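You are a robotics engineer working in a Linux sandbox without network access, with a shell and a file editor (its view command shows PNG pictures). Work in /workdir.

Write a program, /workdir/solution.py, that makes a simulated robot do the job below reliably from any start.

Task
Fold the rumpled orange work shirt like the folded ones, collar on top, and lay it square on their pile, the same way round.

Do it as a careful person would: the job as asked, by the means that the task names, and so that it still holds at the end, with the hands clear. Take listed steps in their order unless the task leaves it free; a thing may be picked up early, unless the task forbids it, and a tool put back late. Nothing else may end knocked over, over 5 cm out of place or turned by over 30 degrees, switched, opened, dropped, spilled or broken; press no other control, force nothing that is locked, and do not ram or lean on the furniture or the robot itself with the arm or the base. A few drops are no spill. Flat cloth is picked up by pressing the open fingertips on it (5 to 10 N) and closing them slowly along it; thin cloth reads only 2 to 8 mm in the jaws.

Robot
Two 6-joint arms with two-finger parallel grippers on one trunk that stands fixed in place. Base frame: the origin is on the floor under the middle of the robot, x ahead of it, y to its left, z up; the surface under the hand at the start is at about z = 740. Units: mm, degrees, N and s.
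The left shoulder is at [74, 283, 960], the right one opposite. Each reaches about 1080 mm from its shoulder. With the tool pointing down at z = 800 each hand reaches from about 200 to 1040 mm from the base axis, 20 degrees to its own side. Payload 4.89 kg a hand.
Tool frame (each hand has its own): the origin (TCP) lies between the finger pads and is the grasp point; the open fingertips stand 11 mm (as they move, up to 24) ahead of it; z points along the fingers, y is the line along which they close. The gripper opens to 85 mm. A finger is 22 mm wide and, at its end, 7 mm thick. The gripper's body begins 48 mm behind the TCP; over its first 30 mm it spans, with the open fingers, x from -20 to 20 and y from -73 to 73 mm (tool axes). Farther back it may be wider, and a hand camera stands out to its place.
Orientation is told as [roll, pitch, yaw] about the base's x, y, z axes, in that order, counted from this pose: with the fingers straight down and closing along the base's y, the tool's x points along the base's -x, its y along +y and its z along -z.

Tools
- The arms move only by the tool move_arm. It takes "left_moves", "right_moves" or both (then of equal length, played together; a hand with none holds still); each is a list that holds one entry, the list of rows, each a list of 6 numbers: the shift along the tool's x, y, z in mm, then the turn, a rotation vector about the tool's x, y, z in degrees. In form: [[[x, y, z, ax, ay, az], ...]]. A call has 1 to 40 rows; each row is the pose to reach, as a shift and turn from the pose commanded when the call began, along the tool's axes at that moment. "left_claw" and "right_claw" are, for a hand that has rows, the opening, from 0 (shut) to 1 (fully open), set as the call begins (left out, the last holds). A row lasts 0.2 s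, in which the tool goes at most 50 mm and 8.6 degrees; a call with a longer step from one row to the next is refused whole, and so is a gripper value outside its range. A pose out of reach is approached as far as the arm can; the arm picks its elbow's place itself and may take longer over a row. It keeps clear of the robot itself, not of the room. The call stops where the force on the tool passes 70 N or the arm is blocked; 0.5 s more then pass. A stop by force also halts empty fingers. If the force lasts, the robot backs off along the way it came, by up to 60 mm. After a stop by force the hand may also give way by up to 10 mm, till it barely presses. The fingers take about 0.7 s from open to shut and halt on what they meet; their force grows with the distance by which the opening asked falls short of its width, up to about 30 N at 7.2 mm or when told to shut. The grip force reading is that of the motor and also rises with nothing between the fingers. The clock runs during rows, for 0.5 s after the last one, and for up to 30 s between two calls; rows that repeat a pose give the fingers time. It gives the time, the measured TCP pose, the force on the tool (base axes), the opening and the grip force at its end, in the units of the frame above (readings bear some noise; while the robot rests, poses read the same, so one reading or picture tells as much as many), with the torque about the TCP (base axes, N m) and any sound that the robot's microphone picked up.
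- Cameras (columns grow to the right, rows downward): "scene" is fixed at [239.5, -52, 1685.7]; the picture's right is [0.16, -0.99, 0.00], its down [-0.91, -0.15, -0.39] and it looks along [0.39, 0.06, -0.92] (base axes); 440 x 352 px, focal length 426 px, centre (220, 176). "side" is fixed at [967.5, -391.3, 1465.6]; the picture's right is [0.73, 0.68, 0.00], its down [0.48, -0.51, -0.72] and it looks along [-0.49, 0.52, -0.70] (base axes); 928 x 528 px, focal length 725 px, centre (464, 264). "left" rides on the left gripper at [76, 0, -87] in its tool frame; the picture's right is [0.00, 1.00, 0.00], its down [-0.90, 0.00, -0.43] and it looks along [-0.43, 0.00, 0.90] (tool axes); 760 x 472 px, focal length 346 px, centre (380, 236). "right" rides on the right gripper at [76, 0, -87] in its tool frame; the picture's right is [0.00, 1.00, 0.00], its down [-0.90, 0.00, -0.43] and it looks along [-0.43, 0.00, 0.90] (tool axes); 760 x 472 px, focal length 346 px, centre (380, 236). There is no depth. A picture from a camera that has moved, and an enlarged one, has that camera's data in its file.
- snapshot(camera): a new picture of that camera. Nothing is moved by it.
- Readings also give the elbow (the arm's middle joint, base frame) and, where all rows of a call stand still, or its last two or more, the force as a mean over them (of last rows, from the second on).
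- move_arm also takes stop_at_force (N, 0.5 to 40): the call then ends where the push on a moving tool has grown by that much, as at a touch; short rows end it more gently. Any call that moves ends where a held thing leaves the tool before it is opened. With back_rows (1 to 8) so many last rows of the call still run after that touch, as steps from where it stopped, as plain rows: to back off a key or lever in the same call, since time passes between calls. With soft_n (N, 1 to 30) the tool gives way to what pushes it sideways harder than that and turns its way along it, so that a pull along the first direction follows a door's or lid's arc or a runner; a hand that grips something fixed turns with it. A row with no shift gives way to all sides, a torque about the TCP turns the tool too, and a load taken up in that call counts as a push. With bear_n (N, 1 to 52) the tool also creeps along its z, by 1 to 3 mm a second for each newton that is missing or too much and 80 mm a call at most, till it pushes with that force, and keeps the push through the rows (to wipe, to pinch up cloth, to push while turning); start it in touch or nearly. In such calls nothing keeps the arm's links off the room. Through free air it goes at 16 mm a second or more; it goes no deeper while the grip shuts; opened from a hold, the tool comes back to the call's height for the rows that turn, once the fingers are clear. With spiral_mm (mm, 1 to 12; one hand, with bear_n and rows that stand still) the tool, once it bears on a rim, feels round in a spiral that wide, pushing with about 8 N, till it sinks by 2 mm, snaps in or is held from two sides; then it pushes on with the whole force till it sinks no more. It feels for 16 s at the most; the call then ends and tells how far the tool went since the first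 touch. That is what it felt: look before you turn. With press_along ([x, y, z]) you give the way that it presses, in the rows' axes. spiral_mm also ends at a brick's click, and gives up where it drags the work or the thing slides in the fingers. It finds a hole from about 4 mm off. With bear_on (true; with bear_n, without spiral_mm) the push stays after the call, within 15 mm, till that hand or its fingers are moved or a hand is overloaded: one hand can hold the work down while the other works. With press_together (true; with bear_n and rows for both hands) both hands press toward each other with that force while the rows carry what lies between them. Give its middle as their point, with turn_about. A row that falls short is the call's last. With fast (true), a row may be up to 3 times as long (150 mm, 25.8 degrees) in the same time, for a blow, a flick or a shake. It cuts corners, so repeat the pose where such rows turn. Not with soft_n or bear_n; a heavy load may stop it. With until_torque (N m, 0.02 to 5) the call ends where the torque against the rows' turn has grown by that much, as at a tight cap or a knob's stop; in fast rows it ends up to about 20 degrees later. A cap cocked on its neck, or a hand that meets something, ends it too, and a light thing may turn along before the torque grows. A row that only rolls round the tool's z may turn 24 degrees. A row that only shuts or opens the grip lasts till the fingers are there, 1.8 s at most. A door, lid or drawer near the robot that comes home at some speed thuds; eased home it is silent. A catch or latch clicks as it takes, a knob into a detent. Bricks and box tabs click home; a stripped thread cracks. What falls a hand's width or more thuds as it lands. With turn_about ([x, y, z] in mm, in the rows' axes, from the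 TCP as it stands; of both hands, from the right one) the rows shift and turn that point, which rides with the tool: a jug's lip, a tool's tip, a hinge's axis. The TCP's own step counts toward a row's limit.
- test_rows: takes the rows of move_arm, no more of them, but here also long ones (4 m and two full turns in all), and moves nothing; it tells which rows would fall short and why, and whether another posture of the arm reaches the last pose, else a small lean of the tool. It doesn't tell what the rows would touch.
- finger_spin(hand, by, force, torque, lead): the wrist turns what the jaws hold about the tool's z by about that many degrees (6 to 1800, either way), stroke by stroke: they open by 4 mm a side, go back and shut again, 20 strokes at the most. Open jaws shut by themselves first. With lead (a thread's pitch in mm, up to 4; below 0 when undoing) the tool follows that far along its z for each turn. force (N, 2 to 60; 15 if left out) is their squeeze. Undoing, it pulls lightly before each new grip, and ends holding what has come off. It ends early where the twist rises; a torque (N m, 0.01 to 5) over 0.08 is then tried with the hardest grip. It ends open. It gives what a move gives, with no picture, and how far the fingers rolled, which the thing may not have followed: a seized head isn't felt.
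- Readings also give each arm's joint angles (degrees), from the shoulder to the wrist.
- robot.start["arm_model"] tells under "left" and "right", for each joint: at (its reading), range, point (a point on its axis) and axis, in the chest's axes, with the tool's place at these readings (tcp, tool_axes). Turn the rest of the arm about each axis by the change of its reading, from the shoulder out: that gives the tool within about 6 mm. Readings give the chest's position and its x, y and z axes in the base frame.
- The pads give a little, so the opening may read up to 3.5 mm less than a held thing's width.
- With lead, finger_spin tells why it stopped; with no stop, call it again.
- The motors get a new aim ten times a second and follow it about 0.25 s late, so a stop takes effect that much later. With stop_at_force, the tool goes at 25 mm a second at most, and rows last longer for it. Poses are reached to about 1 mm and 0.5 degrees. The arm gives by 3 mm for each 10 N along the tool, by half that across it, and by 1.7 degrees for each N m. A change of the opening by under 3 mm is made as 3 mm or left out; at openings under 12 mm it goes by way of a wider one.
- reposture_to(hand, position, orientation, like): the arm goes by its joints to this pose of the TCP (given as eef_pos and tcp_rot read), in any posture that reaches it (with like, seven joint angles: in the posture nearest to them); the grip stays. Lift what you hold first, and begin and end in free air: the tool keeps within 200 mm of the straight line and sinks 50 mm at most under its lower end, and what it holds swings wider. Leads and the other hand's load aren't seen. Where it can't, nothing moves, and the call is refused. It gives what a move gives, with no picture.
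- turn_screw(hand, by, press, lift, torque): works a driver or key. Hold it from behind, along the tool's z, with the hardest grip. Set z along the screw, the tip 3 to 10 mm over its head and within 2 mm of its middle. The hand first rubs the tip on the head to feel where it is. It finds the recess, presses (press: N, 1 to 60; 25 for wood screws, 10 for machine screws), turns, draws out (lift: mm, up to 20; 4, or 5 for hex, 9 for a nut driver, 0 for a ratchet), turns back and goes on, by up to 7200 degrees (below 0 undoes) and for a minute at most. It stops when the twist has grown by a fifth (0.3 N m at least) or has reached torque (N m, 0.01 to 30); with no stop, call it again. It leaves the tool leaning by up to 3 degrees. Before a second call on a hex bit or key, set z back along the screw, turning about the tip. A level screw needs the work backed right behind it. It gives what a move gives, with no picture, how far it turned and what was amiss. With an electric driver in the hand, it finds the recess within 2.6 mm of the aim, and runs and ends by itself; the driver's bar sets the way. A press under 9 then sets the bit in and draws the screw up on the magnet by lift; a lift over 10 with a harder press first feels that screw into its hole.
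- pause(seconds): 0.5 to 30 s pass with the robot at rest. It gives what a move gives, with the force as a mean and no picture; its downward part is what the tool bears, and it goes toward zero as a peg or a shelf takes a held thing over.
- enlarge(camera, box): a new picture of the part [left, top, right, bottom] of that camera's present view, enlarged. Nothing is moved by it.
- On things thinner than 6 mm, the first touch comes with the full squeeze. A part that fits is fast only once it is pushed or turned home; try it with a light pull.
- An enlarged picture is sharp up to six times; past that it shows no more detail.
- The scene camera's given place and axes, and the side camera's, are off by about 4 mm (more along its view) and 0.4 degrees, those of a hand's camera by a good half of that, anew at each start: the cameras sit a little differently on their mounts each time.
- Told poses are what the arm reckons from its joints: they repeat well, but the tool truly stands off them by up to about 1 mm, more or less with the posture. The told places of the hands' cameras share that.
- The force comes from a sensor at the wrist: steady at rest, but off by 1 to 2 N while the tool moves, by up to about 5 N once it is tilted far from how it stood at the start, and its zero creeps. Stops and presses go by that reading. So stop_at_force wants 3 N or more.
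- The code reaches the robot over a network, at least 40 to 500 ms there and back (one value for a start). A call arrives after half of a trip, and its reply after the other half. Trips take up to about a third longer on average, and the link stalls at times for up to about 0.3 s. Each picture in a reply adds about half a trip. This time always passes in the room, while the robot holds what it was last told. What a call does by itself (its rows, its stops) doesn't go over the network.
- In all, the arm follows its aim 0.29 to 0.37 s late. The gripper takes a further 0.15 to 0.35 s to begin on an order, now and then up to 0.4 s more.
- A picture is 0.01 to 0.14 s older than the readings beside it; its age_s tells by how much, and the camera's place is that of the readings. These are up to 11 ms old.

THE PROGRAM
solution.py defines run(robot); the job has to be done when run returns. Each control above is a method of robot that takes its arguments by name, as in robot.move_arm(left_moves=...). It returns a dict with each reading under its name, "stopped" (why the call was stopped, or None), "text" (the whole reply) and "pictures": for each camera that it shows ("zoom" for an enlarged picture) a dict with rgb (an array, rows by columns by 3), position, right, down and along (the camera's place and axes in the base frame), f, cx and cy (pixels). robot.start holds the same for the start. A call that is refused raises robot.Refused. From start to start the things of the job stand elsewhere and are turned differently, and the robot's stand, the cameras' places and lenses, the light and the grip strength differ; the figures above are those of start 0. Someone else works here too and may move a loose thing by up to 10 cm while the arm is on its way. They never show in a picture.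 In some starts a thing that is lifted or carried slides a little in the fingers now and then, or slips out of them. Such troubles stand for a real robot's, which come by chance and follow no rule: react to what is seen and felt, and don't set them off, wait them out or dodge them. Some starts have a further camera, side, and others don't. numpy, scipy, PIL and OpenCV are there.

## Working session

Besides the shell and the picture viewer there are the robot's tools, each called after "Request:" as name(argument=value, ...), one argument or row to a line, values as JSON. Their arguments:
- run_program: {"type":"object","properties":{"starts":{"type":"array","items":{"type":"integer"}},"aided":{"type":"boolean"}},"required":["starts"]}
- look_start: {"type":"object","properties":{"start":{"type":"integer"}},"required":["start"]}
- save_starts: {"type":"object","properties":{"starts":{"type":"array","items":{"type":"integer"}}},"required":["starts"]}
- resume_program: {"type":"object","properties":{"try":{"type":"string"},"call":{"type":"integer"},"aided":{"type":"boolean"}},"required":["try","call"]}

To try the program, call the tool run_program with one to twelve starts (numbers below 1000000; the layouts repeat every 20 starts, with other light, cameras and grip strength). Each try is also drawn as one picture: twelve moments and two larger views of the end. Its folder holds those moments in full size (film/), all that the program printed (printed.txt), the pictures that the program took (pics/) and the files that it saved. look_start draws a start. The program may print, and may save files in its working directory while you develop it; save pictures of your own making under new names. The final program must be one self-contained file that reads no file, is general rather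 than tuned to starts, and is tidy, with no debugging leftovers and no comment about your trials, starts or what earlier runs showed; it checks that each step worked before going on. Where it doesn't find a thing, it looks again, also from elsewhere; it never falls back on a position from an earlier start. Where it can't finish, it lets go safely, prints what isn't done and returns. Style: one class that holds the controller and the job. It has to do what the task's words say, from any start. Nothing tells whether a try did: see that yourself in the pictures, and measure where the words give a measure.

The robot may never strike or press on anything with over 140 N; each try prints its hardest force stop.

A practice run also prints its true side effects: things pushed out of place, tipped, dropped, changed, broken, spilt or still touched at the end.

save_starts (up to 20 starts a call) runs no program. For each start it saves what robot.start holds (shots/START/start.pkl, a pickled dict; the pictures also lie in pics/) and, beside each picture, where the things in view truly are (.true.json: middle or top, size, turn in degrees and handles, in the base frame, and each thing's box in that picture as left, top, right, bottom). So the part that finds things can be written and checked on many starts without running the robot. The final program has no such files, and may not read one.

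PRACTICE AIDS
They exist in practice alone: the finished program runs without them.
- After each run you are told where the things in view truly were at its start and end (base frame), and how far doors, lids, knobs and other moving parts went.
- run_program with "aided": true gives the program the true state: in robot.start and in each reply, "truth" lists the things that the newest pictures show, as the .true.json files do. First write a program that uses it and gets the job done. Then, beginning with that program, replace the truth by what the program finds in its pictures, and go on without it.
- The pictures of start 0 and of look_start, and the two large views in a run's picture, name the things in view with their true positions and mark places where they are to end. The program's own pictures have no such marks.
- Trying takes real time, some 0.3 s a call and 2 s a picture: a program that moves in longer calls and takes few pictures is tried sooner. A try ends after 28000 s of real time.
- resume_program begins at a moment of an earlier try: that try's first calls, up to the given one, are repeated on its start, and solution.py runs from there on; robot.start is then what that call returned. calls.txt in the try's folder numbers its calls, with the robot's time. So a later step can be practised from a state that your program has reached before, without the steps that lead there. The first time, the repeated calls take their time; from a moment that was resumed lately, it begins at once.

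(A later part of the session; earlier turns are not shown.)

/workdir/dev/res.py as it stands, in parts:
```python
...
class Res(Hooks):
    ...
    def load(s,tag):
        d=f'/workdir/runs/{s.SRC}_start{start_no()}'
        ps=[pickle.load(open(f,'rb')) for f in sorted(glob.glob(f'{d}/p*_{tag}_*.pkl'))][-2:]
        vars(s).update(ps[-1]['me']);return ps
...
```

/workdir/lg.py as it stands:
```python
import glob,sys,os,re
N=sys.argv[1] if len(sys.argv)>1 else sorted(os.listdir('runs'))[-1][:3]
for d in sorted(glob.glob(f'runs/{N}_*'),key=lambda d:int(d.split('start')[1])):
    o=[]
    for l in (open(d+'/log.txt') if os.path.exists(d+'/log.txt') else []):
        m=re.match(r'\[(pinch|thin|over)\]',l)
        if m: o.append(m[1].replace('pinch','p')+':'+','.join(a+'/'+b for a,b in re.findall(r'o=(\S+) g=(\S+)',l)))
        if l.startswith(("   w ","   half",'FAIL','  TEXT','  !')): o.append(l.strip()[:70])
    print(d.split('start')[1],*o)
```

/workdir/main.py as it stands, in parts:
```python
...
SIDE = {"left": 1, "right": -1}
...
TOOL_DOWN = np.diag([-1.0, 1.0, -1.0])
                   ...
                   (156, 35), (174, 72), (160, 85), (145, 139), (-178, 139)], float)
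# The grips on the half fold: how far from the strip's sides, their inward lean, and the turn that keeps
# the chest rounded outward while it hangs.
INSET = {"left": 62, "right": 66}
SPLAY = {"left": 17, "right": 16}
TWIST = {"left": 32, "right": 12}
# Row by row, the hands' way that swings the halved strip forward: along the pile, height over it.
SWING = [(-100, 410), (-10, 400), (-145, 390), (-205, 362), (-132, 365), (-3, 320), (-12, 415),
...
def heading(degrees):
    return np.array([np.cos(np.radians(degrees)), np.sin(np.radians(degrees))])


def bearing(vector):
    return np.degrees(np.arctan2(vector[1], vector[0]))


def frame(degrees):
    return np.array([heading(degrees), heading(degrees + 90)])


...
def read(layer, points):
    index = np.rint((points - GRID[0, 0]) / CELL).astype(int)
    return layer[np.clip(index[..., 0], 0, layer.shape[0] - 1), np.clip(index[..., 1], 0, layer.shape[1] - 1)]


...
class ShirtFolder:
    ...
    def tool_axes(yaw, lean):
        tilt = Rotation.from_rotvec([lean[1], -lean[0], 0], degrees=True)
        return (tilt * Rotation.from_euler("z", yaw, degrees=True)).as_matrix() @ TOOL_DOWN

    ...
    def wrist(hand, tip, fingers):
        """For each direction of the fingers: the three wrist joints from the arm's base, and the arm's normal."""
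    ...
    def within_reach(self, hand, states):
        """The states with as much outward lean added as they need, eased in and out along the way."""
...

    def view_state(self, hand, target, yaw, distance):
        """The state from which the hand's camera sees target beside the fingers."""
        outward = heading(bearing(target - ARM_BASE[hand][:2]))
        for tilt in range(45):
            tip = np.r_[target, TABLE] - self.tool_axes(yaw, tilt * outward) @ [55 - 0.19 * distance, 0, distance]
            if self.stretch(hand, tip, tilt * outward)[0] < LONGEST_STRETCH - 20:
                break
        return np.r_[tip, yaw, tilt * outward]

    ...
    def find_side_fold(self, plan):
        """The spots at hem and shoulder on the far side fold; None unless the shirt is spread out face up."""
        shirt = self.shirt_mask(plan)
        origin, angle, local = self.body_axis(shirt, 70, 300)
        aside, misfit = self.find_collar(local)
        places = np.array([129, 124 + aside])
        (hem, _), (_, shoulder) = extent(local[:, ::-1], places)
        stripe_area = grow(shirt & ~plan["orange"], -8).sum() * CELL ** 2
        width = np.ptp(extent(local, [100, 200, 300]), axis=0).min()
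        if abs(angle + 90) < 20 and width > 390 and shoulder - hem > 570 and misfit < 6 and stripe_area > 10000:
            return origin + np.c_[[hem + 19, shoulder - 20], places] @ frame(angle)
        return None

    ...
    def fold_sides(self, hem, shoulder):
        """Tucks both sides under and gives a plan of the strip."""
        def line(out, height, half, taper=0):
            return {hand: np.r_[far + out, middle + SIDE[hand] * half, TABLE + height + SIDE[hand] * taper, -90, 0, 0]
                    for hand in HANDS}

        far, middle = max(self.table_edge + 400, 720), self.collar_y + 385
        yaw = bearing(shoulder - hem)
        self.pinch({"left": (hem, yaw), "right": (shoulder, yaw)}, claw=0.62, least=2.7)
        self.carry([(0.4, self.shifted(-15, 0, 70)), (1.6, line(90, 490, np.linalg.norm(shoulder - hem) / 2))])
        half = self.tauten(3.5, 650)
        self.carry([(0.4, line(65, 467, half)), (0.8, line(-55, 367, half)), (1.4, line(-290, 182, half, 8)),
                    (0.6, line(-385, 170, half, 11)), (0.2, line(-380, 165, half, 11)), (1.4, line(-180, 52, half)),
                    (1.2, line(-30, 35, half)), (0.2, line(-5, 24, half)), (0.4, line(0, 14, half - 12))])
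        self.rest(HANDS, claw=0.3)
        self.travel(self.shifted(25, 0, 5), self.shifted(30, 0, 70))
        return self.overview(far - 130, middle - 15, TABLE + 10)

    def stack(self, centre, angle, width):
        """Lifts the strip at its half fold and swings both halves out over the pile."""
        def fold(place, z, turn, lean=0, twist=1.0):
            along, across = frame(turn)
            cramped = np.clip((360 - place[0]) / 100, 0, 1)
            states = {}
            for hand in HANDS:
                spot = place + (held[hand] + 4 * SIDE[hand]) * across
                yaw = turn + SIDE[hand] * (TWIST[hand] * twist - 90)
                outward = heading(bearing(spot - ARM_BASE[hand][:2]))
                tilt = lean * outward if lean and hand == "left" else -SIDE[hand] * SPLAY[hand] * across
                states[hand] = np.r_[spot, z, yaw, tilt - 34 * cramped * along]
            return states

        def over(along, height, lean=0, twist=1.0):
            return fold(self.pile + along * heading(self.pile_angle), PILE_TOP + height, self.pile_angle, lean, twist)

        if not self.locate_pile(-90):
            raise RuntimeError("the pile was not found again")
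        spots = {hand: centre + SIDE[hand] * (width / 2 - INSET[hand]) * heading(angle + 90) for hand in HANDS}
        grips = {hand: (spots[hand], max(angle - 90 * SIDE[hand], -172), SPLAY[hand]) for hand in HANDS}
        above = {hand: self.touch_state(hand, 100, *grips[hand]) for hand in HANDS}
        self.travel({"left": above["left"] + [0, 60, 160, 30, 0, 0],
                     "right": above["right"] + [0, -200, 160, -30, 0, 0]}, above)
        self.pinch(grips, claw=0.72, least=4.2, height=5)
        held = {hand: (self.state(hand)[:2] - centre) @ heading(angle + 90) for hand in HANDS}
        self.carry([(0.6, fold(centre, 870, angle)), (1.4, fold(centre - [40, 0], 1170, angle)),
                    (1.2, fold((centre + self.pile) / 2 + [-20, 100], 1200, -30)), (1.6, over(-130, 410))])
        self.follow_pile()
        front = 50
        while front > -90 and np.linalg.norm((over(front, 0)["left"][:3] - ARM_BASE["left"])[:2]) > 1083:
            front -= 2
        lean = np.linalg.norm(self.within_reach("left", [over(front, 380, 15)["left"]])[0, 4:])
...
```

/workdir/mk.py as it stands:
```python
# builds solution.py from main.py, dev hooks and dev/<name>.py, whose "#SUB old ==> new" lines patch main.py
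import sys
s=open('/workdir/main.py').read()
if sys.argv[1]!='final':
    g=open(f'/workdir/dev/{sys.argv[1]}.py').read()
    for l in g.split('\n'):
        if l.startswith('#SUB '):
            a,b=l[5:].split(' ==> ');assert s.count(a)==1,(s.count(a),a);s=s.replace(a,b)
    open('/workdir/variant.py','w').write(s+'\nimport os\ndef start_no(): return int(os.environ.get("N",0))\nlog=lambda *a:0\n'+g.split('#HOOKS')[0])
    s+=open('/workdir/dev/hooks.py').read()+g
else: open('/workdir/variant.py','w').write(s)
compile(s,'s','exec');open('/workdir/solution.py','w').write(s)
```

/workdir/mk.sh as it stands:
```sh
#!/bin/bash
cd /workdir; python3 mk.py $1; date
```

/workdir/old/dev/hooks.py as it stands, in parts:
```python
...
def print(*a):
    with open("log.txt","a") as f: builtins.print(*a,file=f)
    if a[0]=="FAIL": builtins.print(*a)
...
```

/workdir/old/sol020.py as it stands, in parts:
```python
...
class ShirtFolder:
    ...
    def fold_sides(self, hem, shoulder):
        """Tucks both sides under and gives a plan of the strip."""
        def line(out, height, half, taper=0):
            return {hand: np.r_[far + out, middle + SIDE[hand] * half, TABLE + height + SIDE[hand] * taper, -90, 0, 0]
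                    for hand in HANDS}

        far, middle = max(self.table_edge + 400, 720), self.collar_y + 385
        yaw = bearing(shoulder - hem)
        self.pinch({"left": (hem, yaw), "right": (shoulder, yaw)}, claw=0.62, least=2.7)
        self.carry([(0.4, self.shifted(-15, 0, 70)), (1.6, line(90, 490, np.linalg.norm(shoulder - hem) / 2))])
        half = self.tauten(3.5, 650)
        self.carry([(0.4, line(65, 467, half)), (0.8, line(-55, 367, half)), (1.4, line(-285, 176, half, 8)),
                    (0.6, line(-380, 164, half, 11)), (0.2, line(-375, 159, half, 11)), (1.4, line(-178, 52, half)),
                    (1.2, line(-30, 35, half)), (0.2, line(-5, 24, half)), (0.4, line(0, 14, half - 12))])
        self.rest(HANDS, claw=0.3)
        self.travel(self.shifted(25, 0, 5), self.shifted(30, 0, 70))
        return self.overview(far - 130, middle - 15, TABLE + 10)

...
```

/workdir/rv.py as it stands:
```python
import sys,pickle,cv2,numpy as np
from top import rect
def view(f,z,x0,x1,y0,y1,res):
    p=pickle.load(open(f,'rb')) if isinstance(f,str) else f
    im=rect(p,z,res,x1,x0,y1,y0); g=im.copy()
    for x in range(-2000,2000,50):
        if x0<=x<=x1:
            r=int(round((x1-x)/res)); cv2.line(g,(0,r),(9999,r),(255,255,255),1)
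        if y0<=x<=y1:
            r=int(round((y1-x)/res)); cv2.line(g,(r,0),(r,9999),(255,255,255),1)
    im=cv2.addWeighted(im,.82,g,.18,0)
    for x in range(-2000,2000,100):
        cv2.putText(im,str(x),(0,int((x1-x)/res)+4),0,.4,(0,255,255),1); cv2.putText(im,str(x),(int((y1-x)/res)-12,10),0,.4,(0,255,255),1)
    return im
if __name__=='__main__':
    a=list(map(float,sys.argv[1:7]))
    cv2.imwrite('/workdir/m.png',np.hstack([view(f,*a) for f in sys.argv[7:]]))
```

View /workdir/m.png

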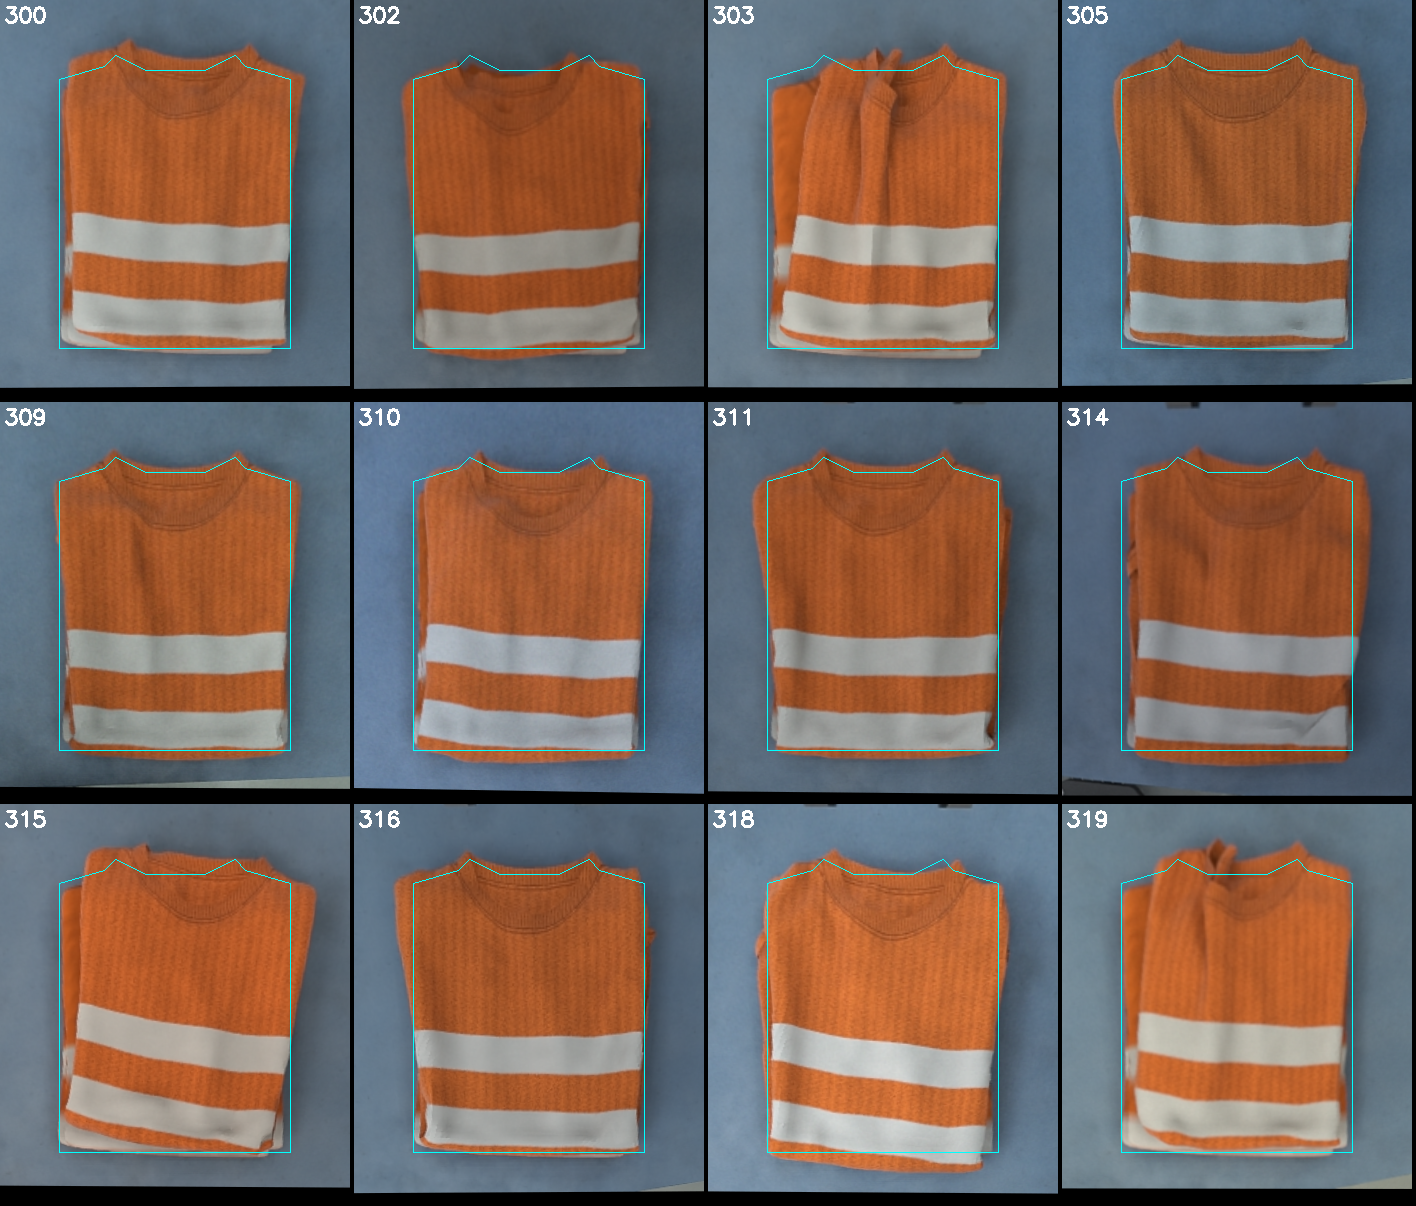

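```bash
cd /workdir && cat > t9.py <<'E'
import main as S,numpy as np,pickle
L=pickle.load(open('lay.pkl','rb'));F=S.ShirtFolder.__new__(S.ShirtFolder)
for n in range(20):
    c=np.array(L[n]['c'])[:2];al,ac=S.frame(L[n]['a']);o=f'{n:2d} '
    for sp in (17,25,35,45,55):
        P=np.radians(np.arange(0,81,2));s=np.radians(sp)
        f=np.c_[np.outer(np.cos(s)*np.sin(P),al)-np.sin(s)*ac,-np.cos(s)*np.cos(P)]
        for front in range(50,-300,-5):
            st=np.linalg.norm(F.wrist('left',np.r_[c+front*al+66*ac,779+380],f)[0],axis=1)
            if st.min()<800: break
        o+=f'| {front:4d} p{np.degrees(P[np.argmax(st<800)]):2.0f} '
    front=50
    while front>-90 and np.linalg.norm(c+front*al+66*ac-[60,420])>1083: front-=2
    print(o,'now',front)
E
python3 t9.py
```

```text
 0 |  -25 p70 |    5 p76 |   20 p68 |   25 p66 |   20 p70  now 36
 1 |   20 p70 |   50 p68 |   50 p54 |   50 p46 |   50 p42  now 50
 2 |   50 p56 |   50 p52 |   50 p50 |   50 p50 |   50 p58  now 50
 3 |  -45 p72 |  -25 p70 |  -10 p70 |  -10 p68 |  -20 p68  now 2
 4 |  -65 p68 |   -5 p70 |   40 p66 |   50 p54 |   50 p46  now 50
 5 |   50 p24 |   50 p14 |   50 p 2 |   50 p 0 |   50 p 0  now 50
 6 |   50 p50 |   50 p38 |   50 p26 |   50 p12 |   50 p 0  now 50
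 7 | -295 p 0 | -295 p 0 | -295 p 0 | -150 p56 |  -65 p56  now -20
 8 |    0 p68 |   50 p50 |   50 p28 |   50 p 4 |   50 p 0  now 50
 9 |   50 p44 |   50 p30 |   50 p10 |   50 p 0 |   50 p 0  now 50
10 | -295 p 0 | -255 p62 | -145 p66 |  -95 p62 |  -70 p68  now -56
11 |   50 p14 |   50 p 6 |   50 p 0 |   50 p 0 |   50 p 0  now 50
12 | -295 p 0 | -295 p 0 |   50 p50 |   50 p20 |   50 p 0  now 50
13 |   50 p54 |   50 p44 |   50 p34 |   50 p24 |   50 p14  now 50
14 |   50 p14 |   50 p 2 |   50 p 0 |   50 p 0 |   50 p 0  now 50
15 |  -85 p66 |    0 p66 |   50 p56 |   50 p38 |   50 p24  now 50
16 |   15 p70 |   45 p74 |   50 p60 |   50 p56 |   50 p58  now 50
17 |  -15 p66 |   40 p70 |   50 p50 |   50 p38 |   50 p28  now 50
18 |   50 p 0 |   50 p 0 |   50 p 0 |   50 p 0 |   50 p 0  now 50
19 |  -40 p74 |  -15 p76 |    0 p72 |    0 p66 |  -10 p64  now 12
```

```bash
cd /workdir && for r in 021 025 027; do python3 lg.py $r | sed 's/p:.*half [0-9]* w/w/'; done; cat dev/g1.py dev/g2.py | head -30; python3 all.py 021 end 6 300
```

```text
184 w 251 p:6.1/30,7.2/15 over:6.1/29,6.8/13 ! pull 10.0 9.7 lean [ 37. -46.]
187 w 249 p:7.2/18,7.6/12 over:5.8/16,6.8/10 ! pull 5.4 3.4 lean [ 37. -61.]
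188 w 243 p:6.4/18,6.9/20 over:6.4/17,6.0/18 ! pull 5.8 5.7 lean [ 23. -36.]
192 w 253 p:7.2/12,6.0/12 over:6.4/12,5.2/23 ! pull 6.1 5.5 lean [ 23. -40.]
204 w 248 p:6.5/21,7.2/17 over:6.0/20,6.8/16 ! pull 6.2 6.4 lean [ 35. -45.]
207 w 248 p:6.8/16,5.3/37 over:6.5/14,4.9/38 ! pull 5.6 3.9 lean [ 38. -60.]
208 w 251 p:6.8/23,7.2/12 over:6.1/20,6.8/11 ! pull 6.1 5.8 lean [ 22. -33.]
212 w 254 p:5.9/27,5.9/24 over:5.9/27,5.9/23 ! pull 5.7 7.3 lean [ 23. -38.]
224
227 w 248 p:5.6/18,5.9/15 over:4.5/15,5.2/25 ! pull 4.5 3.7 lean [ 36. -61.]
228 w 254 p:6.8/12,6.4/20 over:7.3/13,6.8/20 ! pull 10.7 7.3 lean [ 23. -34.]
232 w 259 p:5.2/20,7.2/12 over:5.2/20,7.2/13 ! pull 11.0 9.3 lean [ 23. -39.]
224 w 229 p:4.5/41,6.1/25 over:4.5/40,5.1/41 ! pull 9.0 13.4 lean [ 43. -57.]
244 w 250 p:6.4/24,7.2/16 over:6.0/23,6.8/16 ! pull 10.1 7.2 lean [ 41. -54.]
247 w 252 p:6.3/20,5.6/24 over:5.3/38,5.6/24 ! pull 6.2 8.7 lean [ 34. -62.]
248 w 250 p:7.6/18,4.8/23 over:6.4/15,4.4/24 ! pull 7.0 7.4 lean [ 25. -38.]
252 w 258 thin:3.6/38,6.5/32 p:6.5/21,6.5/32 over:6.1/19,6.1/29 ! pull 8.6 8.7 lean [ 25. -43.]
264 w 246 p:4.5/38,6.0/22 over:4.5/37,5.1/37 ! pull 14.1 19.5 lean [ 43. -56.]
267 w 245 p:7.2/20,7.2/15 over:6.4/17,6.0/11 ! pull 5.2 5.5 lean [ 31. -64.]
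268 w 252 p:6.0/11,6.0/12 over:4.8/27,4.8/27 ! pull 10.4 13.5 lean [ 26. -40.]
272 w 246 p:7.1/18,6.4/30 over:6.0/13,6.0/28 ! pull 3.2 2.9 lean [ 28. -49.]
287 w 248 p:7.3/14,6.7/17 over:5.3/28,6.4/16 ! pull 3.6 3.5 lean [ 35. -62.]
288 w 252 p:6.8/17,6.5/20 over:6.5/16,6.0/20 ! pull 5.1 4.7 lean [ 26. -39.]
292 w 254 p:5.9/28,7.4/23 over:5.5/27,6.2/19 ! pull 6.7 11.1 lean [ 25. -44.]
300 w 256 thin:4.6/41,4.9/42 p:6.5/28,7.2/30 over:6.1/27,6.8/28 ! pull 2.4 5.5 lean [ 41. -58.]
303 w 248 thin:5.2/22,6.1/19 p:7.5/19,6.1/19 over:7.5/18,5.2/34 ! pull 6.2 7.7 lean [ 43. -56.]
315 w 256 thin:4.3/13,4.3/38 p:6.8/27,8.1/29 over:6.5/26,7.1/26 ! pull 4.3 6.4 lean [ 30. -51.]
319 w 250 thin:4.3/30,4.7/30 p:7.4/20,7.0/26 over:6.6/18,6.6/25 ! pull 3.5 5.6 lean [ 39. -60.]
320 w 263 p:6.4/27,7.6/19 over:6.4/26,6.4/15 ! pull 4.2 6.9 lean [ 42. -57.]
323 w 250 p:6.0/24,6.8/20 over:4.7/36,6.5/19 ! pull 3.9 5.2 lean [ 43. -56.]
324 w 250 p:6.5/25,6.5/15 over:6.0/23,6.0/14 ! pull 3.7 4.9 lean [ 43. -57.]
328 w 250 thin:4.8/29,7.3/16 p:7.3/25,6.8/15 over:6.8/24,6.4/14 ! pull 2.5 5.9 lean [ 26. -38.]
335 w 251 thin:3.6/34,7.6/12 p:7.6/20,7.6/12 over:6.9/17,6.4/8 ! pull 3.5 5.1 lean [ 30. -52.]
339 w 256 thin:4.9/44,5.9/24 p:7.2/23,5.9/23 over:6.8/22,5.9/22 ! pull 6.1 8.8 lean [ 39. -59.]
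344 w 256 thin:6.4/13,3.6/21 p:6.4/12,8.8/18 over:5.6/21,7.6/15 ! pull 2.6 2.7 lean [ 42. -54.]
348 w 240 p:7.2/18,7.7/20 over:6.4/16,7.2/19 ! pull 2.4 2.2 lean [ 25. -39.]
TH=[[(-100,435),(-17,420),(-150,410),(-197,355),(-130,375),(-6,310),(-17,442),(-3,304),(-3,164),(-42,118)],
    [(-100,420),(-10,410),(-145,400),(-205,375),(-132,375),(-3,335),(-12,425),(-3,290),(-3,155),(-42,105)]]
class X(Hooks,Job):
  def job(c):
    n=c.start_no()
    c.spread(c.survey(),[55,100][n%2]);c.fold_sides()
    c.stack(TH[n//20%2],{'left':34,'right':56})
def run(robot):
    np.set_printoptions(suppress=True,precision=1)
    try: X(robot).job()
    except LookupError as e: print('FAIL',e)
class X(Hooks,Job):
  def job(c):
    def go(mm,rows=1):
        t=c.reading['time_s'];c.rest(['left'],rows,claw=mm/85);r=c.reading
        return f"{mm:.1f}->{r['left_opening']}/{r['left_finger_force']:.0f}({r['time_s']-t:.1f})"
    c.rest(['left']);builtins.print(c.reading['left_opening'],c.reading['left_finger_force'])
    builtins.print(go(0,8),go(3.2),go(0))
    for seq in([16,0],[6.4,0],[16,0],[8,0],[16,0],[10,0],[10,0],[16,0],[12,0],[12,0],[16,6,0],[16,9,5,0]):
        builtins.print(*[go(m) for m in seq])
def run(robot):
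    X(robot).job()
```

View /workdir/m.png

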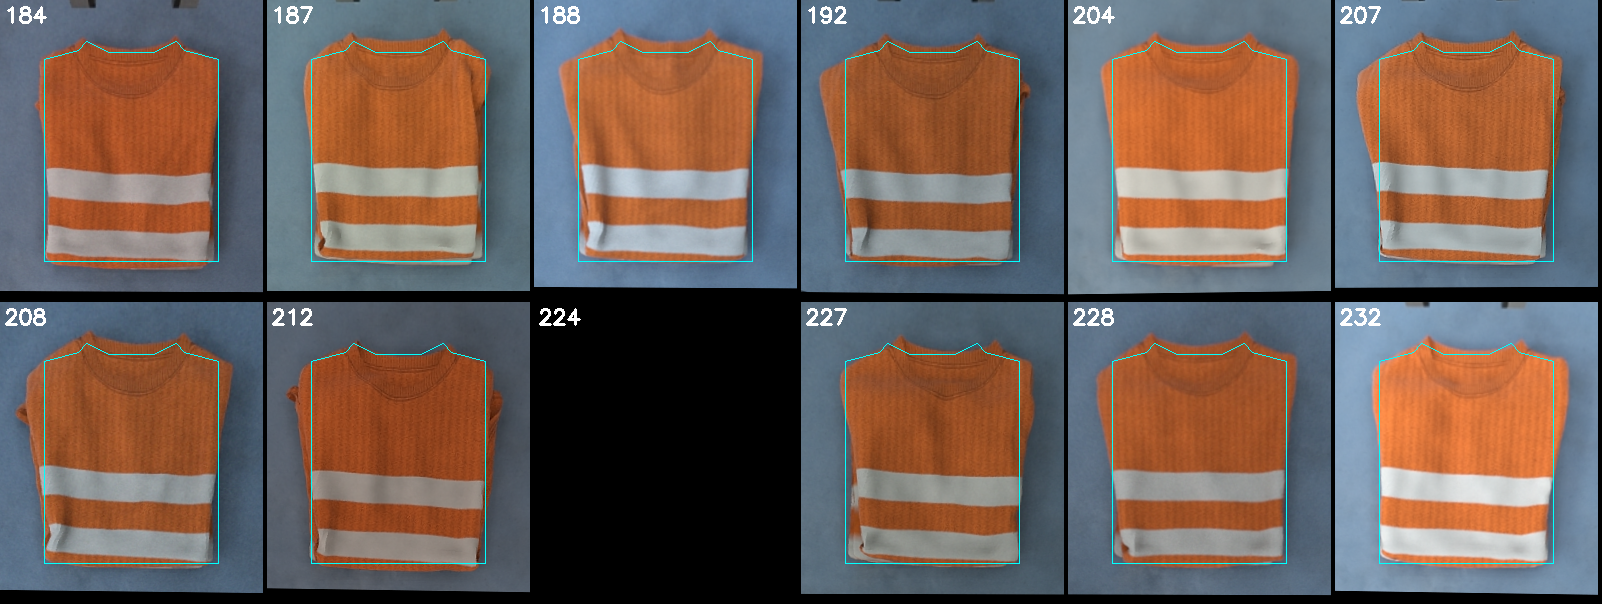

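```bash
cd /workdir && cat > t9.py <<'E'
import main as S,numpy as np,pickle
L=pickle.load(open('lay.pkl','rb'));F=S.ShirtFolder.__new__(S.ShirtFolder)
for n in (3,19,16,2,0,1,4,17,10,15,13,7,6,8,12,9,5,11,14,18):
    c=np.array(L[n]['c'])[:2];a=L[n]['a'];al,ac=S.frame(a)
    front=50
    while front>-90 and np.linalg.norm(c+front*al+62*ac-[60,420])>1083: front-=2
    out=S.heading(S.bearing(c+front*al+62*ac-[60,420]))
    lean=np.linalg.norm(F.within_reach('left',[np.r_[c+front*al+62*ac,1159,0,15*out]])[0,4:])
    o=f'{n:2d} front {front:3d} lean {lean:2.0f} dir {S.bearing(out)-a:3.0f}'
    for tw in (28,40,50,60):
        R=F.tool_axes(a+tw-90,lean*out);M=np.array([[*al,0],[*ac,0],[0,0,1]])@R
        o+=f' | u {M[0,0]:5.2f} {M[1,0]:4.2f} n {M[1,1]:4.2f} {M[2,1]:5.2f}'
    print(o)
E
python3 t9.py
```

```text
 3 front  -2 lean 71 dir -40 | u  0.01 0.48 n 0.63  0.35 | u -0.14 0.34 n 0.72  0.16 | u -0.25 0.21 n 0.76 -0.00 | u -0.36 0.07 n 0.79 -0.17
19 front   8 lean 71 dir -42 | u  0.00 0.46 n 0.62  0.33 | u -0.15 0.32 n 0.71  0.13 | u -0.26 0.19 n 0.75 -0.03 | u -0.37 0.06 n 0.77 -0.19
16 front  50 lean 71 dir -44 | u -0.01 0.44 n 0.62  0.29 | u -0.16 0.30 n 0.69  0.10 | u -0.28 0.18 n 0.73 -0.06 | u -0.39 0.05 n 0.75 -0.23
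 2 front  50 lean 58 dir -30 | u -0.12 0.69 n 0.59  0.45 | u -0.26 0.55 n 0.72  0.29 | u -0.36 0.41 n 0.81  0.15 | u -0.46 0.27 n 0.87  0.00
 0 front  34 lean 71 dir -43 | u -0.00 0.44 n 0.62  0.30 | u -0.16 0.31 n 0.70  0.11 | u -0.28 0.18 n 0.74 -0.05 | u -0.39 0.05 n 0.76 -0.22
 1 front  50 lean 63 dir -47 | u -0.11 0.50 n 0.57  0.23 | u -0.27 0.37 n 0.66  0.05 | u -0.40 0.25 n 0.72 -0.11 | u -0.51 0.12 n 0.75 -0.26
 4 front  50 lean 70 dir -55 | u -0.09 0.35 n 0.54  0.12 | u -0.26 0.23 n 0.60 -0.07 | u -0.40 0.12 n 0.63 -0.24 | u -0.52 0.01 n 0.64 -0.39
17 front  50 lean 59 dir -55 | u -0.19 0.49 n 0.52  0.11 | u -0.36 0.37 n 0.61 -0.07 | u -0.49 0.26 n 0.67 -0.22 | u -0.61 0.14 n 0.70 -0.36
10 front -64 lean 71 dir -60 | u -0.13 0.30 n 0.49  0.03 | u -0.31 0.19 n 0.54 -0.16 | u -0.45 0.09 n 0.57 -0.32 | u -0.57 -0.01 n 0.57 -0.47
15 front  50 lean 60 dir -60 | u -0.22 0.45 n 0.49  0.04 | u -0.39 0.34 n 0.57 -0.14 | u -0.53 0.24 n 0.62 -0.29 | u -0.65 0.13 n 0.65 -0.43
13 front  50 lean 49 dir -49 | u -0.25 0.63 n 0.53  0.17 | u -0.42 0.51 n 0.65  0.02 | u -0.54 0.39 n 0.73 -0.11 | u -0.65 0.26 n 0.78 -0.24
 7 front -30 lean 71 dir -68 | u -0.22 0.26 n 0.40 -0.10 | u -0.41 0.17 n 0.45 -0.30 | u -0.55 0.09 n 0.47 -0.45 | u -0.67 0.01 n 0.48 -0.59
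 6 front  50 lean 45 dir -54 | u -0.30 0.65 n 0.50  0.10 | u -0.47 0.53 n 0.63 -0.05 | u -0.60 0.41 n 0.71 -0.17 | u -0.71 0.28 n 0.77 -0.29
 8 front  50 lean 45 dir -66 | u -0.35 0.62 n 0.45 -0.05 | u -0.53 0.51 n 0.57 -0.19 | u -0.66 0.40 n 0.65 -0.31 | u -0.77 0.28 n 0.71 -0.42
12 front  50 lean 51 dir -70 | u -0.34 0.54 n 0.42 -0.11 | u -0.52 0.44 n 0.52 -0.27 | u -0.66 0.34 n 0.59 -0.39 | u -0.77 0.23 n 0.64 -0.50
 9 front  50 lean 37 dir -63 | u -0.38 0.70 n 0.47 -0.01 | u -0.55 0.59 n 0.60 -0.13 | u -0.68 0.48 n 0.70 -0.23 | u -0.79 0.35 n 0.77 -0.33
 5 front  50 lean 29 dir -51 | u -0.39 0.79 n 0.49  0.09 | u -0.56 0.67 n 0.64 -0.01 | u -0.69 0.55 n 0.75 -0.09 | u -0.79 0.41 n 0.83 -0.17
11 front  50 lean 23 dir -49 | u -0.42 0.83 n 0.48  0.09 | u -0.59 0.71 n 0.64  0.01 | u -0.71 0.58 n 0.76 -0.06 | u -0.82 0.44 n 0.85 -0.12
14 front  50 lean 23 dir -57 | u -0.43 0.82 n 0.48  0.03 | u -0.60 0.70 n 0.63 -0.05 | u -0.72 0.58 n 0.75 -0.11 | u -0.83 0.44 n 0.84 -0.18
18 front  50 lean 15 dir -60 | u -0.45 0.85 n 0.47  0.01 | u -0.63 0.74 n 0.64 -0.04 | u -0.75 0.62 n 0.76 -0.09 | u -0.85 0.47 n 0.85 -0.13
```

```bash
cd /workdir && cp main.py old/main027.py && python3 - <<'E'
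s=open('main.py').read()
def sub(a,b):
    global s
    assert s.count(a)==1,(s.count(a),a);s=s.replace(a,b)
sub('''# The grips on the half fold: how far from the strip's sides, their inward lean, and the turn that keeps
# the chest rounded outward while it hangs.
INSET = {"left": 62, "right": 66}
SPLAY = {"left": 17, "right": 16}
TWIST = {"left": 32, "right": 12}
''','''# The grips on the half fold: how far from the strip's sides, their inward lean, and the angle by which they
# sweep the sides back, so that the chest hangs rounded outward and takes no pleat.
INSET = {"left": 68, "right": 70}
SPLAY = {"left": 17, "right": 16}
SWEEP = {"left": 19, "right": 15}
''')
sub('''    def view_state(self''','''    def swept_state(self, hand, tip, lean, facing, sweep):
        """The state that holds cloth across the way facing, its outer side swept back by sweep."""
        state = self.within_reach(hand, [np.r_[tip, 0, lean]])[0]
        ahead = heading(facing) @ (self.tool_axes(0, state[4:]) @ TOOL_DOWN)[:2, :2]
        aside = np.arccos(min(np.sin(np.radians(sweep)) / np.linalg.norm(ahead), 1))
        state[3] = bearing(ahead) - SIDE[hand] * np.degrees(aside)
        return state

    def view_state(self''')
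sub('''                yaw = turn + SIDE[hand] * (TWIST[hand] * twist - 90)
''','')
sub('''states[hand] = np.r_[spot, z, yaw, tilt - 34 * cramped * along]''','''states[hand] = self.swept_state(hand, np.r_[spot, z], tilt - 34 * cramped * along, turn,
                                                sweep * SWEEP[hand])''')
s=s.replace('lean=0, twist=1.0','lean=0, sweep=1.0');sub('self.pile_angle, lean, twist)','self.pile_angle, lean, sweep)')
sub('held[hand] + 4 * SIDE[hand]','held[hand] + 2 + 5.5 * SIDE[hand]')
sub('[129, 124 + aside]','[130, 123 + aside]')
sub('line(-290, 182, half, 8)','line(-285, 176, half, 8)');sub('line(-385, 170, half, 11)), (0.2, line(-380, 165, half, 11)','line(-380, 164, half, 11)), (0.2, line(-375, 159, half, 11)')
sub('least=4.2','least=3.8')
open('main.py','w').write(s)
E
grep -n "line(-2[89]" -A1 runs/025_start224/*.py runs/026_start300/*.py 2>/dev/null; ls runs/025_start224 | head -30
cat > dev/g6.py <<'E'

#HOOKS
class X(Hooks):
    def put_down(s): raise RuntimeError('stop')
ShirtFolder=X
E
./mk.sh g6; C=1 python3 dry.py "range(20)"
```

```text
runs/025_start224/solution.py:585:        self.carry([(0.4, line(65, 467, half)), (0.8, line(-55, 367, half)), (1.4, line(-285, 176, half, 8)),
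runs/025_start224/solution.py-586-                    (0.6, line(-380, 164, half, 11)), (0.2, line(-375, 159, half, 11)), (1.4, line(-178, 52, half)),
--
runs/026_start300/solution.py:583:        self.carry([(0.4, line(65, 467, half)), (0.8, line(-55, 367, half)), (1.4, line(-290, 182, half)),
runs/026_start300/solution.py-584-                    (0.6, line(-385, 170, half)), (0.2, line(-380, 165, half)), (1.4, line(-180, 52, half)),
calls.txt
film
film.png
log.txt
p01_survey_left.pkl
p02_survey_right.pkl
p03_pile_right.pkl
p04_hem_left.pkl
p05_hem_right.pkl
p06_flat_left.pkl
p07_flat_right.pkl
p08_strip_left.pkl
p09_strip_right.pkl
p10_pile_right.pkl
p11_over_right.pkl
p12_end_right.pkl
pics
printed.txt
solution.py
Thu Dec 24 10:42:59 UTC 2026
stack:621 {'q6': (-174, 11, 9)}
stack>pinch:273 {'q6': (-174, 11, 0)}
stack>pinch:274 {'q6': (-174, 11, 0)}
stack:625 {'clear': ((39, 'elbow', 'w2'), 11, 9)}
stack:633 {'clear': ((43, 'w2', 'elbow'), 9, 3)}
stack:636 {'D': (-813, 7, 5)}
```

```bash
cd /workdir && sed -i 's/line(-180, 52, half)/line(-178, 52, half)/' main.py && ./mk.sh g6 && diff <(sed -n '/def fold_sides/,/def stack/p' solution.py) <(sed -n '/def fold_sides/,/def stack/p' runs/025_start224/solution.py)
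```

```text
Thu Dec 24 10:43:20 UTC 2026
```

Request:
run_program(
  starts=[303,319,300,315,323,224,247,310,268,252,311,309],
)

```text
start 303: the program ran to its end; ended at 127 s after 59 calls; force stops 0; side effects: none; picture: runs/028_start303/film.png
truly, at the start (base frame, mm): orange work shirt middle [665.0, 62.0, 759.0], its own corners (two of the hem, then the upper outer ends) [[965.0, 296.0, 742.0], [884.0, -188.0, 742.0], [593.0, -83.0, 741.0], [486.0, 249.0, 741.0]], the middle of its top edge [512.0, -74.0, 747.0], 52% lying open; folded work shirt middle [774.0, -449.0, 769.0], turned -98.0 degrees; folded work shirt middle [778.0, -448.0, 749.0], turned -101.0 degrees
truly, at the end (base frame, mm): orange work shirt middle [754.0, -452.0, 796.0], its own corners (two of the hem, then the upper outer ends) [[868.0, -394.0, 781.0], [872.0, -514.0, 791.0], [854.0, -458.0, 792.0], [835.0, -523.0, 810.0]], the middle of its top edge [934.0, -475.0, 781.0], 25% lying open
The shirt lies folded on the pile.

start 319: the program ran to its end; ended at 122 s after 60 calls; force stops 0; side effects: none; picture: runs/028_start319/film.png
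truly, at the start (base frame, mm): orange work shirt middle [671.0, -4.0, 759.0], its own corners (two of the hem, then the upper outer ends) [[960.0, 243.0, 742.0], [901.0, -244.0, 742.0], [606.0, -152.0, 741.0], [483.0, 175.0, 741.0]], the middle of its top edge [524.0, -146.0, 747.0], 52% lying open
truly, at the end (base frame, mm): orange work shirt middle [684.0, -509.0, 797.0], its own corners (two of the hem, then the upper outer ends) [[821.0, -484.0, 783.0], [803.0, -585.0, 781.0], [767.0, -565.0, 787.0], [787.0, -560.0, 796.0]], the middle of its top edge [860.0, -550.0, 781.0], 26% lying open
The shirt lies folded on the pile.

start 300: the program ran to its end; ended at 132 s after 57 calls; force stops 0; side effects: none; picture: runs/028_start300/film.png
truly, at the start (base frame, mm): orange work shirt middle [629.0, 27.0, 759.0], its own corners (two of the hem, then the upper outer ends) [[885.0, 308.0, 742.0], [886.0, -183.0, 742.0], [582.0, -128.0, 741.0], [421.0, 181.0, 741.0]], the middle of its top edge [500.0, -132.0, 747.0], 52% lying open; folded work shirt middle [710.0, -471.0, 769.0], turned -97.0 degrees; folded work shirt middle [715.0, -471.0, 749.0], turned -99.0 degrees
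truly, at the end (base frame, mm): orange work shirt middle [695.0, -476.0, 796.0], its own corners (two of the hem, then the upper outer ends) [[824.0, -435.0, 794.0], [801.0, -601.0, 792.0], [790.0, -527.0, 783.0], [808.0, -489.0, 795.0]], the middle of its top edge [880.0, -488.0, 781.0], 27% lying open
The shirt lies folded on the pile.

start 315: the program ran to its end; ended at 128 s after 57 calls; force stops 0; side effects: none; picture: runs/028_start315/film.png
truly, at the start (base frame, mm): orange work shirt middle [562.0, -14.0, 759.0], its own corners (two of the hem, then the upper outer ends) [[880.0, 195.0, 742.0], [760.0, -281.0, 742.0], [479.0, -154.0, 741.0], [398.0, 186.0, 741.0]], the middle of its top edge [398.0, -138.0, 747.0], 52% lying open; folded work shirt middle [622.0, -498.0, 769.0], turned -85.0 degrees; folded work shirt middle [626.0, -490.0, 749.0], turned -88.0 degrees
truly, at the end (base frame, mm): orange work shirt middle [617.0, -504.0, 794.0], its own corners (two of the hem, then the upper outer ends) [[743.0, -403.0, 794.0], [745.0, -603.0, 795.0], [696.0, -577.0, 792.0], [722.0, -520.0, 796.0]], the middle of its top edge [792.0, -506.0, 781.0], 27% lying open
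The shirt lies folded on the pile.

start 323: the program ran to its end; ended at 141 s after 61 calls; force stops 0; side effects: none; picture: runs/028_start323/film.png
truly, at the start (base frame, mm): orange work shirt middle [665.0, 62.0, 759.0], its own corners (two of the hem, then the upper outer ends) [[965.0, 296.0, 742.0], [884.0, -188.0, 742.0], [593.0, -83.0, 741.0], [486.0, 249.0, 741.0]], the middle of its top edge [512.0, -74.0, 747.0], 52% lying open; folded work shirt middle [774.0, -449.0, 769.0], turned -98.0 degrees; folded work shirt middle [778.0, -448.0, 749.0], turned -101.0 degrees
truly, at the end (base frame, mm): orange work shirt middle [751.0, -448.0, 798.0], its own corners (two of the hem, then the upper outer ends) [[840.0, -367.0, 781.0], [821.0, -551.0, 790.0], [837.0, -446.0, 785.0], [858.0, -507.0, 787.0]], the middle of its top edge [946.0, -478.0, 786.0], 26% lying open
The shirt lies folded on the pile.

start 224: the program ran to its end; ended at 127 s after 59 calls; force stops 0; side effects: none; picture: runs/028_start224/film.png
truly, at the start (base frame, mm): orange work shirt middle [682.0, 51.0, 759.0], its own corners (two of the hem, then the upper outer ends) [[970.0, 299.0, 742.0], [912.0, -188.0, 742.0], [617.0, -97.0, 741.0], [494.0, 229.0, 741.0]], the middle of its top edge [535.0, -92.0, 747.0], 52% lying open; folded work shirt middle [737.0, -434.0, 769.0], turned -83.0 degrees; folded work shirt middle [740.0, -422.0, 749.0], turned -85.0 degrees
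truly, at the end (base frame, mm): orange work shirt middle [723.0, -432.0, 794.0], its own corners (two of the hem, then the upper outer ends) [[825.0, -318.0, 786.0], [854.0, -496.0, 789.0], [826.0, -435.0, 786.0], [827.0, -469.0, 801.0]], the middle of its top edge [908.0, -414.0, 781.0], 28% lying open
The shirt lies folded on the pile.

start 247: the program ran to its end; ended at 123 s after 60 calls; force stops 0; side effects: none; picture: runs/028_start247/film.png
truly, at the start (base frame, mm): orange work shirt middle [607.0, -21.0, 759.0], its own corners (two of the hem, then the upper outer ends) [[895.0, 228.0, 742.0], [838.0, -260.0, 742.0], [542.0, -169.0, 741.0], [419.0, 157.0, 741.0]], the middle of its top edge [460.0, -164.0, 747.0], 52% lying open; folded work shirt middle [702.0, -536.0, 769.0], turned -78.0 degrees; folded work shirt middle [704.0, -526.0, 749.0], turned -81.0 degrees
truly, at the end (base frame, mm): orange work shirt middle [692.0, -531.0, 793.0], its own corners (two of the hem, then the upper outer ends) [[799.0, -399.0, 793.0], [824.0, -591.0, 795.0], [791.0, -524.0, 785.0], [800.0, -536.0, 795.0]], the middle of its top edge [873.0, -495.0, 781.0], 28% lying open
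The shirt lies folded on the pile.

start 310: the program ran to its end; ended at 133 s after 56 calls; force stops 0; side effects: none; picture: runs/028_start310/film.png
truly, at the start (base frame, mm): orange work shirt middle [636.0, -46.0, 759.0], its own corners (two of the hem, then the upper outer ends) [[938.0, 186.0, 742.0], [853.0, -297.0, 742.0], [564.0, -190.0, 741.0], [458.0, 142.0, 741.0]], the middle of its top edge [482.0, -180.0, 747.0], 52% lying open; folded work shirt middle [751.0, -522.0, 769.0], turned -85.0 degrees; folded work shirt middle [754.0, -513.0, 749.0], turned -88.0 degrees
truly, at the end (base frame, mm): orange work shirt middle [737.0, -533.0, 795.0], its own corners (two of the hem, then the upper outer ends) [[862.0, -432.0, 787.0], [862.0, -627.0, 793.0], [833.0, -545.0, 784.0], [830.0, -580.0, 799.0]], the middle of its top edge [927.0, -520.0, 781.0], 27% lying open
The shirt lies folded on the pile.

start 268: the program ran to its end; ended at 111 s after 54 calls; force stops 0; side effects: none; picture: runs/028_start268/film.png
truly, at the start (base frame, mm): orange work shirt middle [592.0, 70.0, 759.0], its own corners (two of the hem, then the upper outer ends) [[910.0, 278.0, 742.0], [790.0, -198.0, 742.0], [509.0, -69.0, 741.0], [429.0, 270.0, 741.0]], the middle of its top edge [428.0, -53.0, 746.0], 52% lying open; folded work shirt middle [656.0, -427.0, 769.0], turned -75.0 degrees; folded work shirt middle [657.0, -420.0, 749.0], turned -78.0 degrees
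truly, at the end (base frame, mm): orange work shirt middle [650.0, -419.0, 792.0], its own corners (two of the hem, then the upper outer ends) [[759.0, -297.0, 792.0], [791.0, -477.0, 798.0], [748.0, -404.0, 784.0], [756.0, -403.0, 790.0]], the middle of its top edge [830.0, -382.0, 781.0], 29% lying open
The shirt lies folded on the pile.

start 252: the program ran to its end; ended at 135 s after 58 calls; force stops 0; side effects: none; picture: runs/028_start252/film.png
truly, at the start (base frame, mm): orange work shirt middle [613.0, 48.0, 759.0], its own corners (two of the hem, then the upper outer ends) [[825.0, 363.0, 742.0], [899.0, -122.0, 742.0], [590.0, -113.0, 741.0], [385.0, 169.0, 741.0]], the middle of its top edge [510.0, -129.0, 747.0], 52% lying open; folded work shirt middle [629.0, -480.0, 769.0], turned -74.0 degrees; folded work shirt middle [629.0, -474.0, 749.0], turned -77.0 degrees
truly, at the end (base frame, mm): orange work shirt middle [612.0, -489.0, 794.0], its own corners (two of the hem, then the upper outer ends) [[725.0, -356.0, 792.0], [761.0, -580.0, 802.0], [708.0, -490.0, 784.0], [705.0, -516.0, 796.0]], the middle of its top edge [778.0, -440.0, 781.0], 26% lying open
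The shirt lies folded on the pile.

start 311: the program ran to its end; ended at 158 s after 65 calls; force stops 0; side effects: none; picture: runs/028_start311/film.png
truly, at the start (base frame, mm): orange work shirt middle [621.0, 242.0, 759.0], its own corners (two of the hem, then the upper outer ends) [[916.0, 482.0, 742.0], [845.0, -3.0, 742.0], [553.0, 95.0, 741.0], [438.0, 424.0, 741.0]], the middle of its top edge [471.0, 102.0, 747.0], 52% lying open; folded work shirt middle [673.0, -249.0, 769.0], turned -84.0 degrees; folded work shirt middle [676.0, -240.0, 749.0], turned -87.0 degrees
truly, at the end (base frame, mm): orange work shirt middle [651.0, -246.0, 793.0], its own corners (two of the hem, then the upper outer ends) [[766.0, -113.0, 788.0], [784.0, -360.0, 805.0], [753.0, -263.0, 784.0], [741.0, -292.0, 794.0]], the middle of its top edge [830.0, -210.0, 781.0], 28% lying open
The shirt lies folded on the pile.

start 309: the program ran to its end; ended at 128 s after 60 calls; force stops 0; side effects: none; picture: runs/028_start309/film.png
truly, at the start (base frame, mm): orange work shirt middle [469.0, 8.0, 759.0], its own corners (two of the hem, then the upper outer ends) [[781.0, 226.0, 742.0], [674.0, -253.0, 742.0], [389.0, -133.0, 741.0], [300.0, 204.0, 741.0]], the middle of its top edge [308.0, -119.0, 747.0], 52% lying open; folded work shirt middle [417.0, -513.0, 769.0], turned -92.0 degrees; folded work shirt middle [423.0, -512.0, 749.0], turned -94.0 degrees
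truly, at the end (base frame, mm): orange work shirt middle [401.0, -513.0, 792.0], its own corners (two of the hem, then the upper outer ends) [[533.0, -407.0, 790.0], [518.0, -613.0, 795.0], [507.0, -520.0, 785.0], [493.0, -558.0, 796.0]], the middle of its top edge [586.0, -530.0, 781.0], 29% lying open
The shirt lies folded on the pile.
```

```bash
cd /workdir; python3 ms.py; python3 lg.py | sed 's/p:.*half [0-9]* w/w/'; python3 all.py - end 4 400
```

```text
 224 len 655 w  254  244  244  246  248 collar   2 | L  133  132  136  140  142 R  129  129  132  132  132 | max 143 133 far 185
 247 len 663 w  246  250  254  250  252 collar   2 | L  136  141  143  151  151 R  127  127  130  130  129 | max 154 131 far 181
 252 len 660 w  250  254  252  246  248 collar   4 | L  132  129  130  132  131 R  132  134  138  146  140 | max 134 148 far 174
 268 len 652 w  250  252  254  252  252 collar  -4 | L  139  145  148  155  156 R  128  128  132  132  137 | max 158 137 far 183
 300 len 673 w  254  256  252  252  250 collar   2 | L  134  132  133  135  133 R  130  133  135  139  133 | max 136 143 far 191
 303 len 654 w  244  246  244  244  248 collar  -4 | L  133  130  132  133  132 R  132  133  135  136  135 | max 134 137 far 178
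 309 len 671 w  258  252  252  246  248 collar   2 | L  131  134  136  134  133 R  133  138  138  146  141 | max 147 147 far 187
 310 len 669 w  264  260  256  246  240 collar  -4 | L  134  130  131  133  132 R  131  133  134  138  135 | max 136 139 far 183
 311 len 662 w  254  254  256  244  244 collar   2 | L  129  134  140  145  147 R  134  134  138  137  139 | max 147 140 far 182
 315 len 663 w  258  256  250  248  252 collar  -8 | L   28  134  135  137  136 R  127  133  138  143  146 | max 138 148 far 185
 319 len 661 w  246  242  242  248  252 collar  -8 | L  135  133  136  137  136 R  130  132  135  138  139 | max 138 140 far 188
 323 len 650 w  252  246  244  244  246 collar   0 | L  135  134  134  135  134 R  128  129  131  132  131 | max 138 133 far 182
224 w 244 p:6.7/24,7.7/13 over:6.4/22,7.0/11 ! pull 6.2 4.5 lean [ 43. -57.]
247 w 253 p:6.9/14,5.9/23 over:6.3/13,5.9/22 ! pull 4.5 4.4 lean [ 34. -63.]
252 w 252 p:4.3/39,6.5/20 over:4.3/38,4.7/39 ! pull 5.2 8.6 lean [ 26. -45.]
268 w 254 p:7.6/11,7.2/16 over:6.8/8,6.4/15 ! pull 3.5 3.3 lean [ 25. -37.]
300 w 252 p:6.1/33,5.7/42 over:5.7/32,5.3/42 ! pull 6.9 9.6 lean [ 41. -58.]
303 w 244 p:6.1/27,6.4/20 over:6.1/26,6.1/18 ! pull 8.4 11.4 lean [ 43. -57.]
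309 w 252 p:7.3/17,6.4/30 over:6.7/15,5.9/30 ! pull 4.2 4.1 lean [ 13. -37.]
310 w 256 p:6.4/16,6.0/12 over:4.4/32,5.2/32 ! pull 7.4 10.4 lean [ 36. -61.]
311 w 255 thin:2.5/13,4.7/37 p:5.9/26,4.7/37 over:5.9/25,4.3/36 ! pull 8.6 8.2 lean [ 15. -17.]
315 w 250 p:4.3/39,6.8/14 over:4.3/39,6.8/13 ! pull 6.5 10.3 lean [ 30. -53.]
319 w 241 p:4.7/30,6.6/17 over:4.3/30,6.2/16 ! pull 7.2 10.3 lean [ 38. -60.]
323 w 244 p:6.5/24,6.8/24 over:6.0/22,6.0/22 ! pull 3.8 4.4 lean [ 43. -56.]
```

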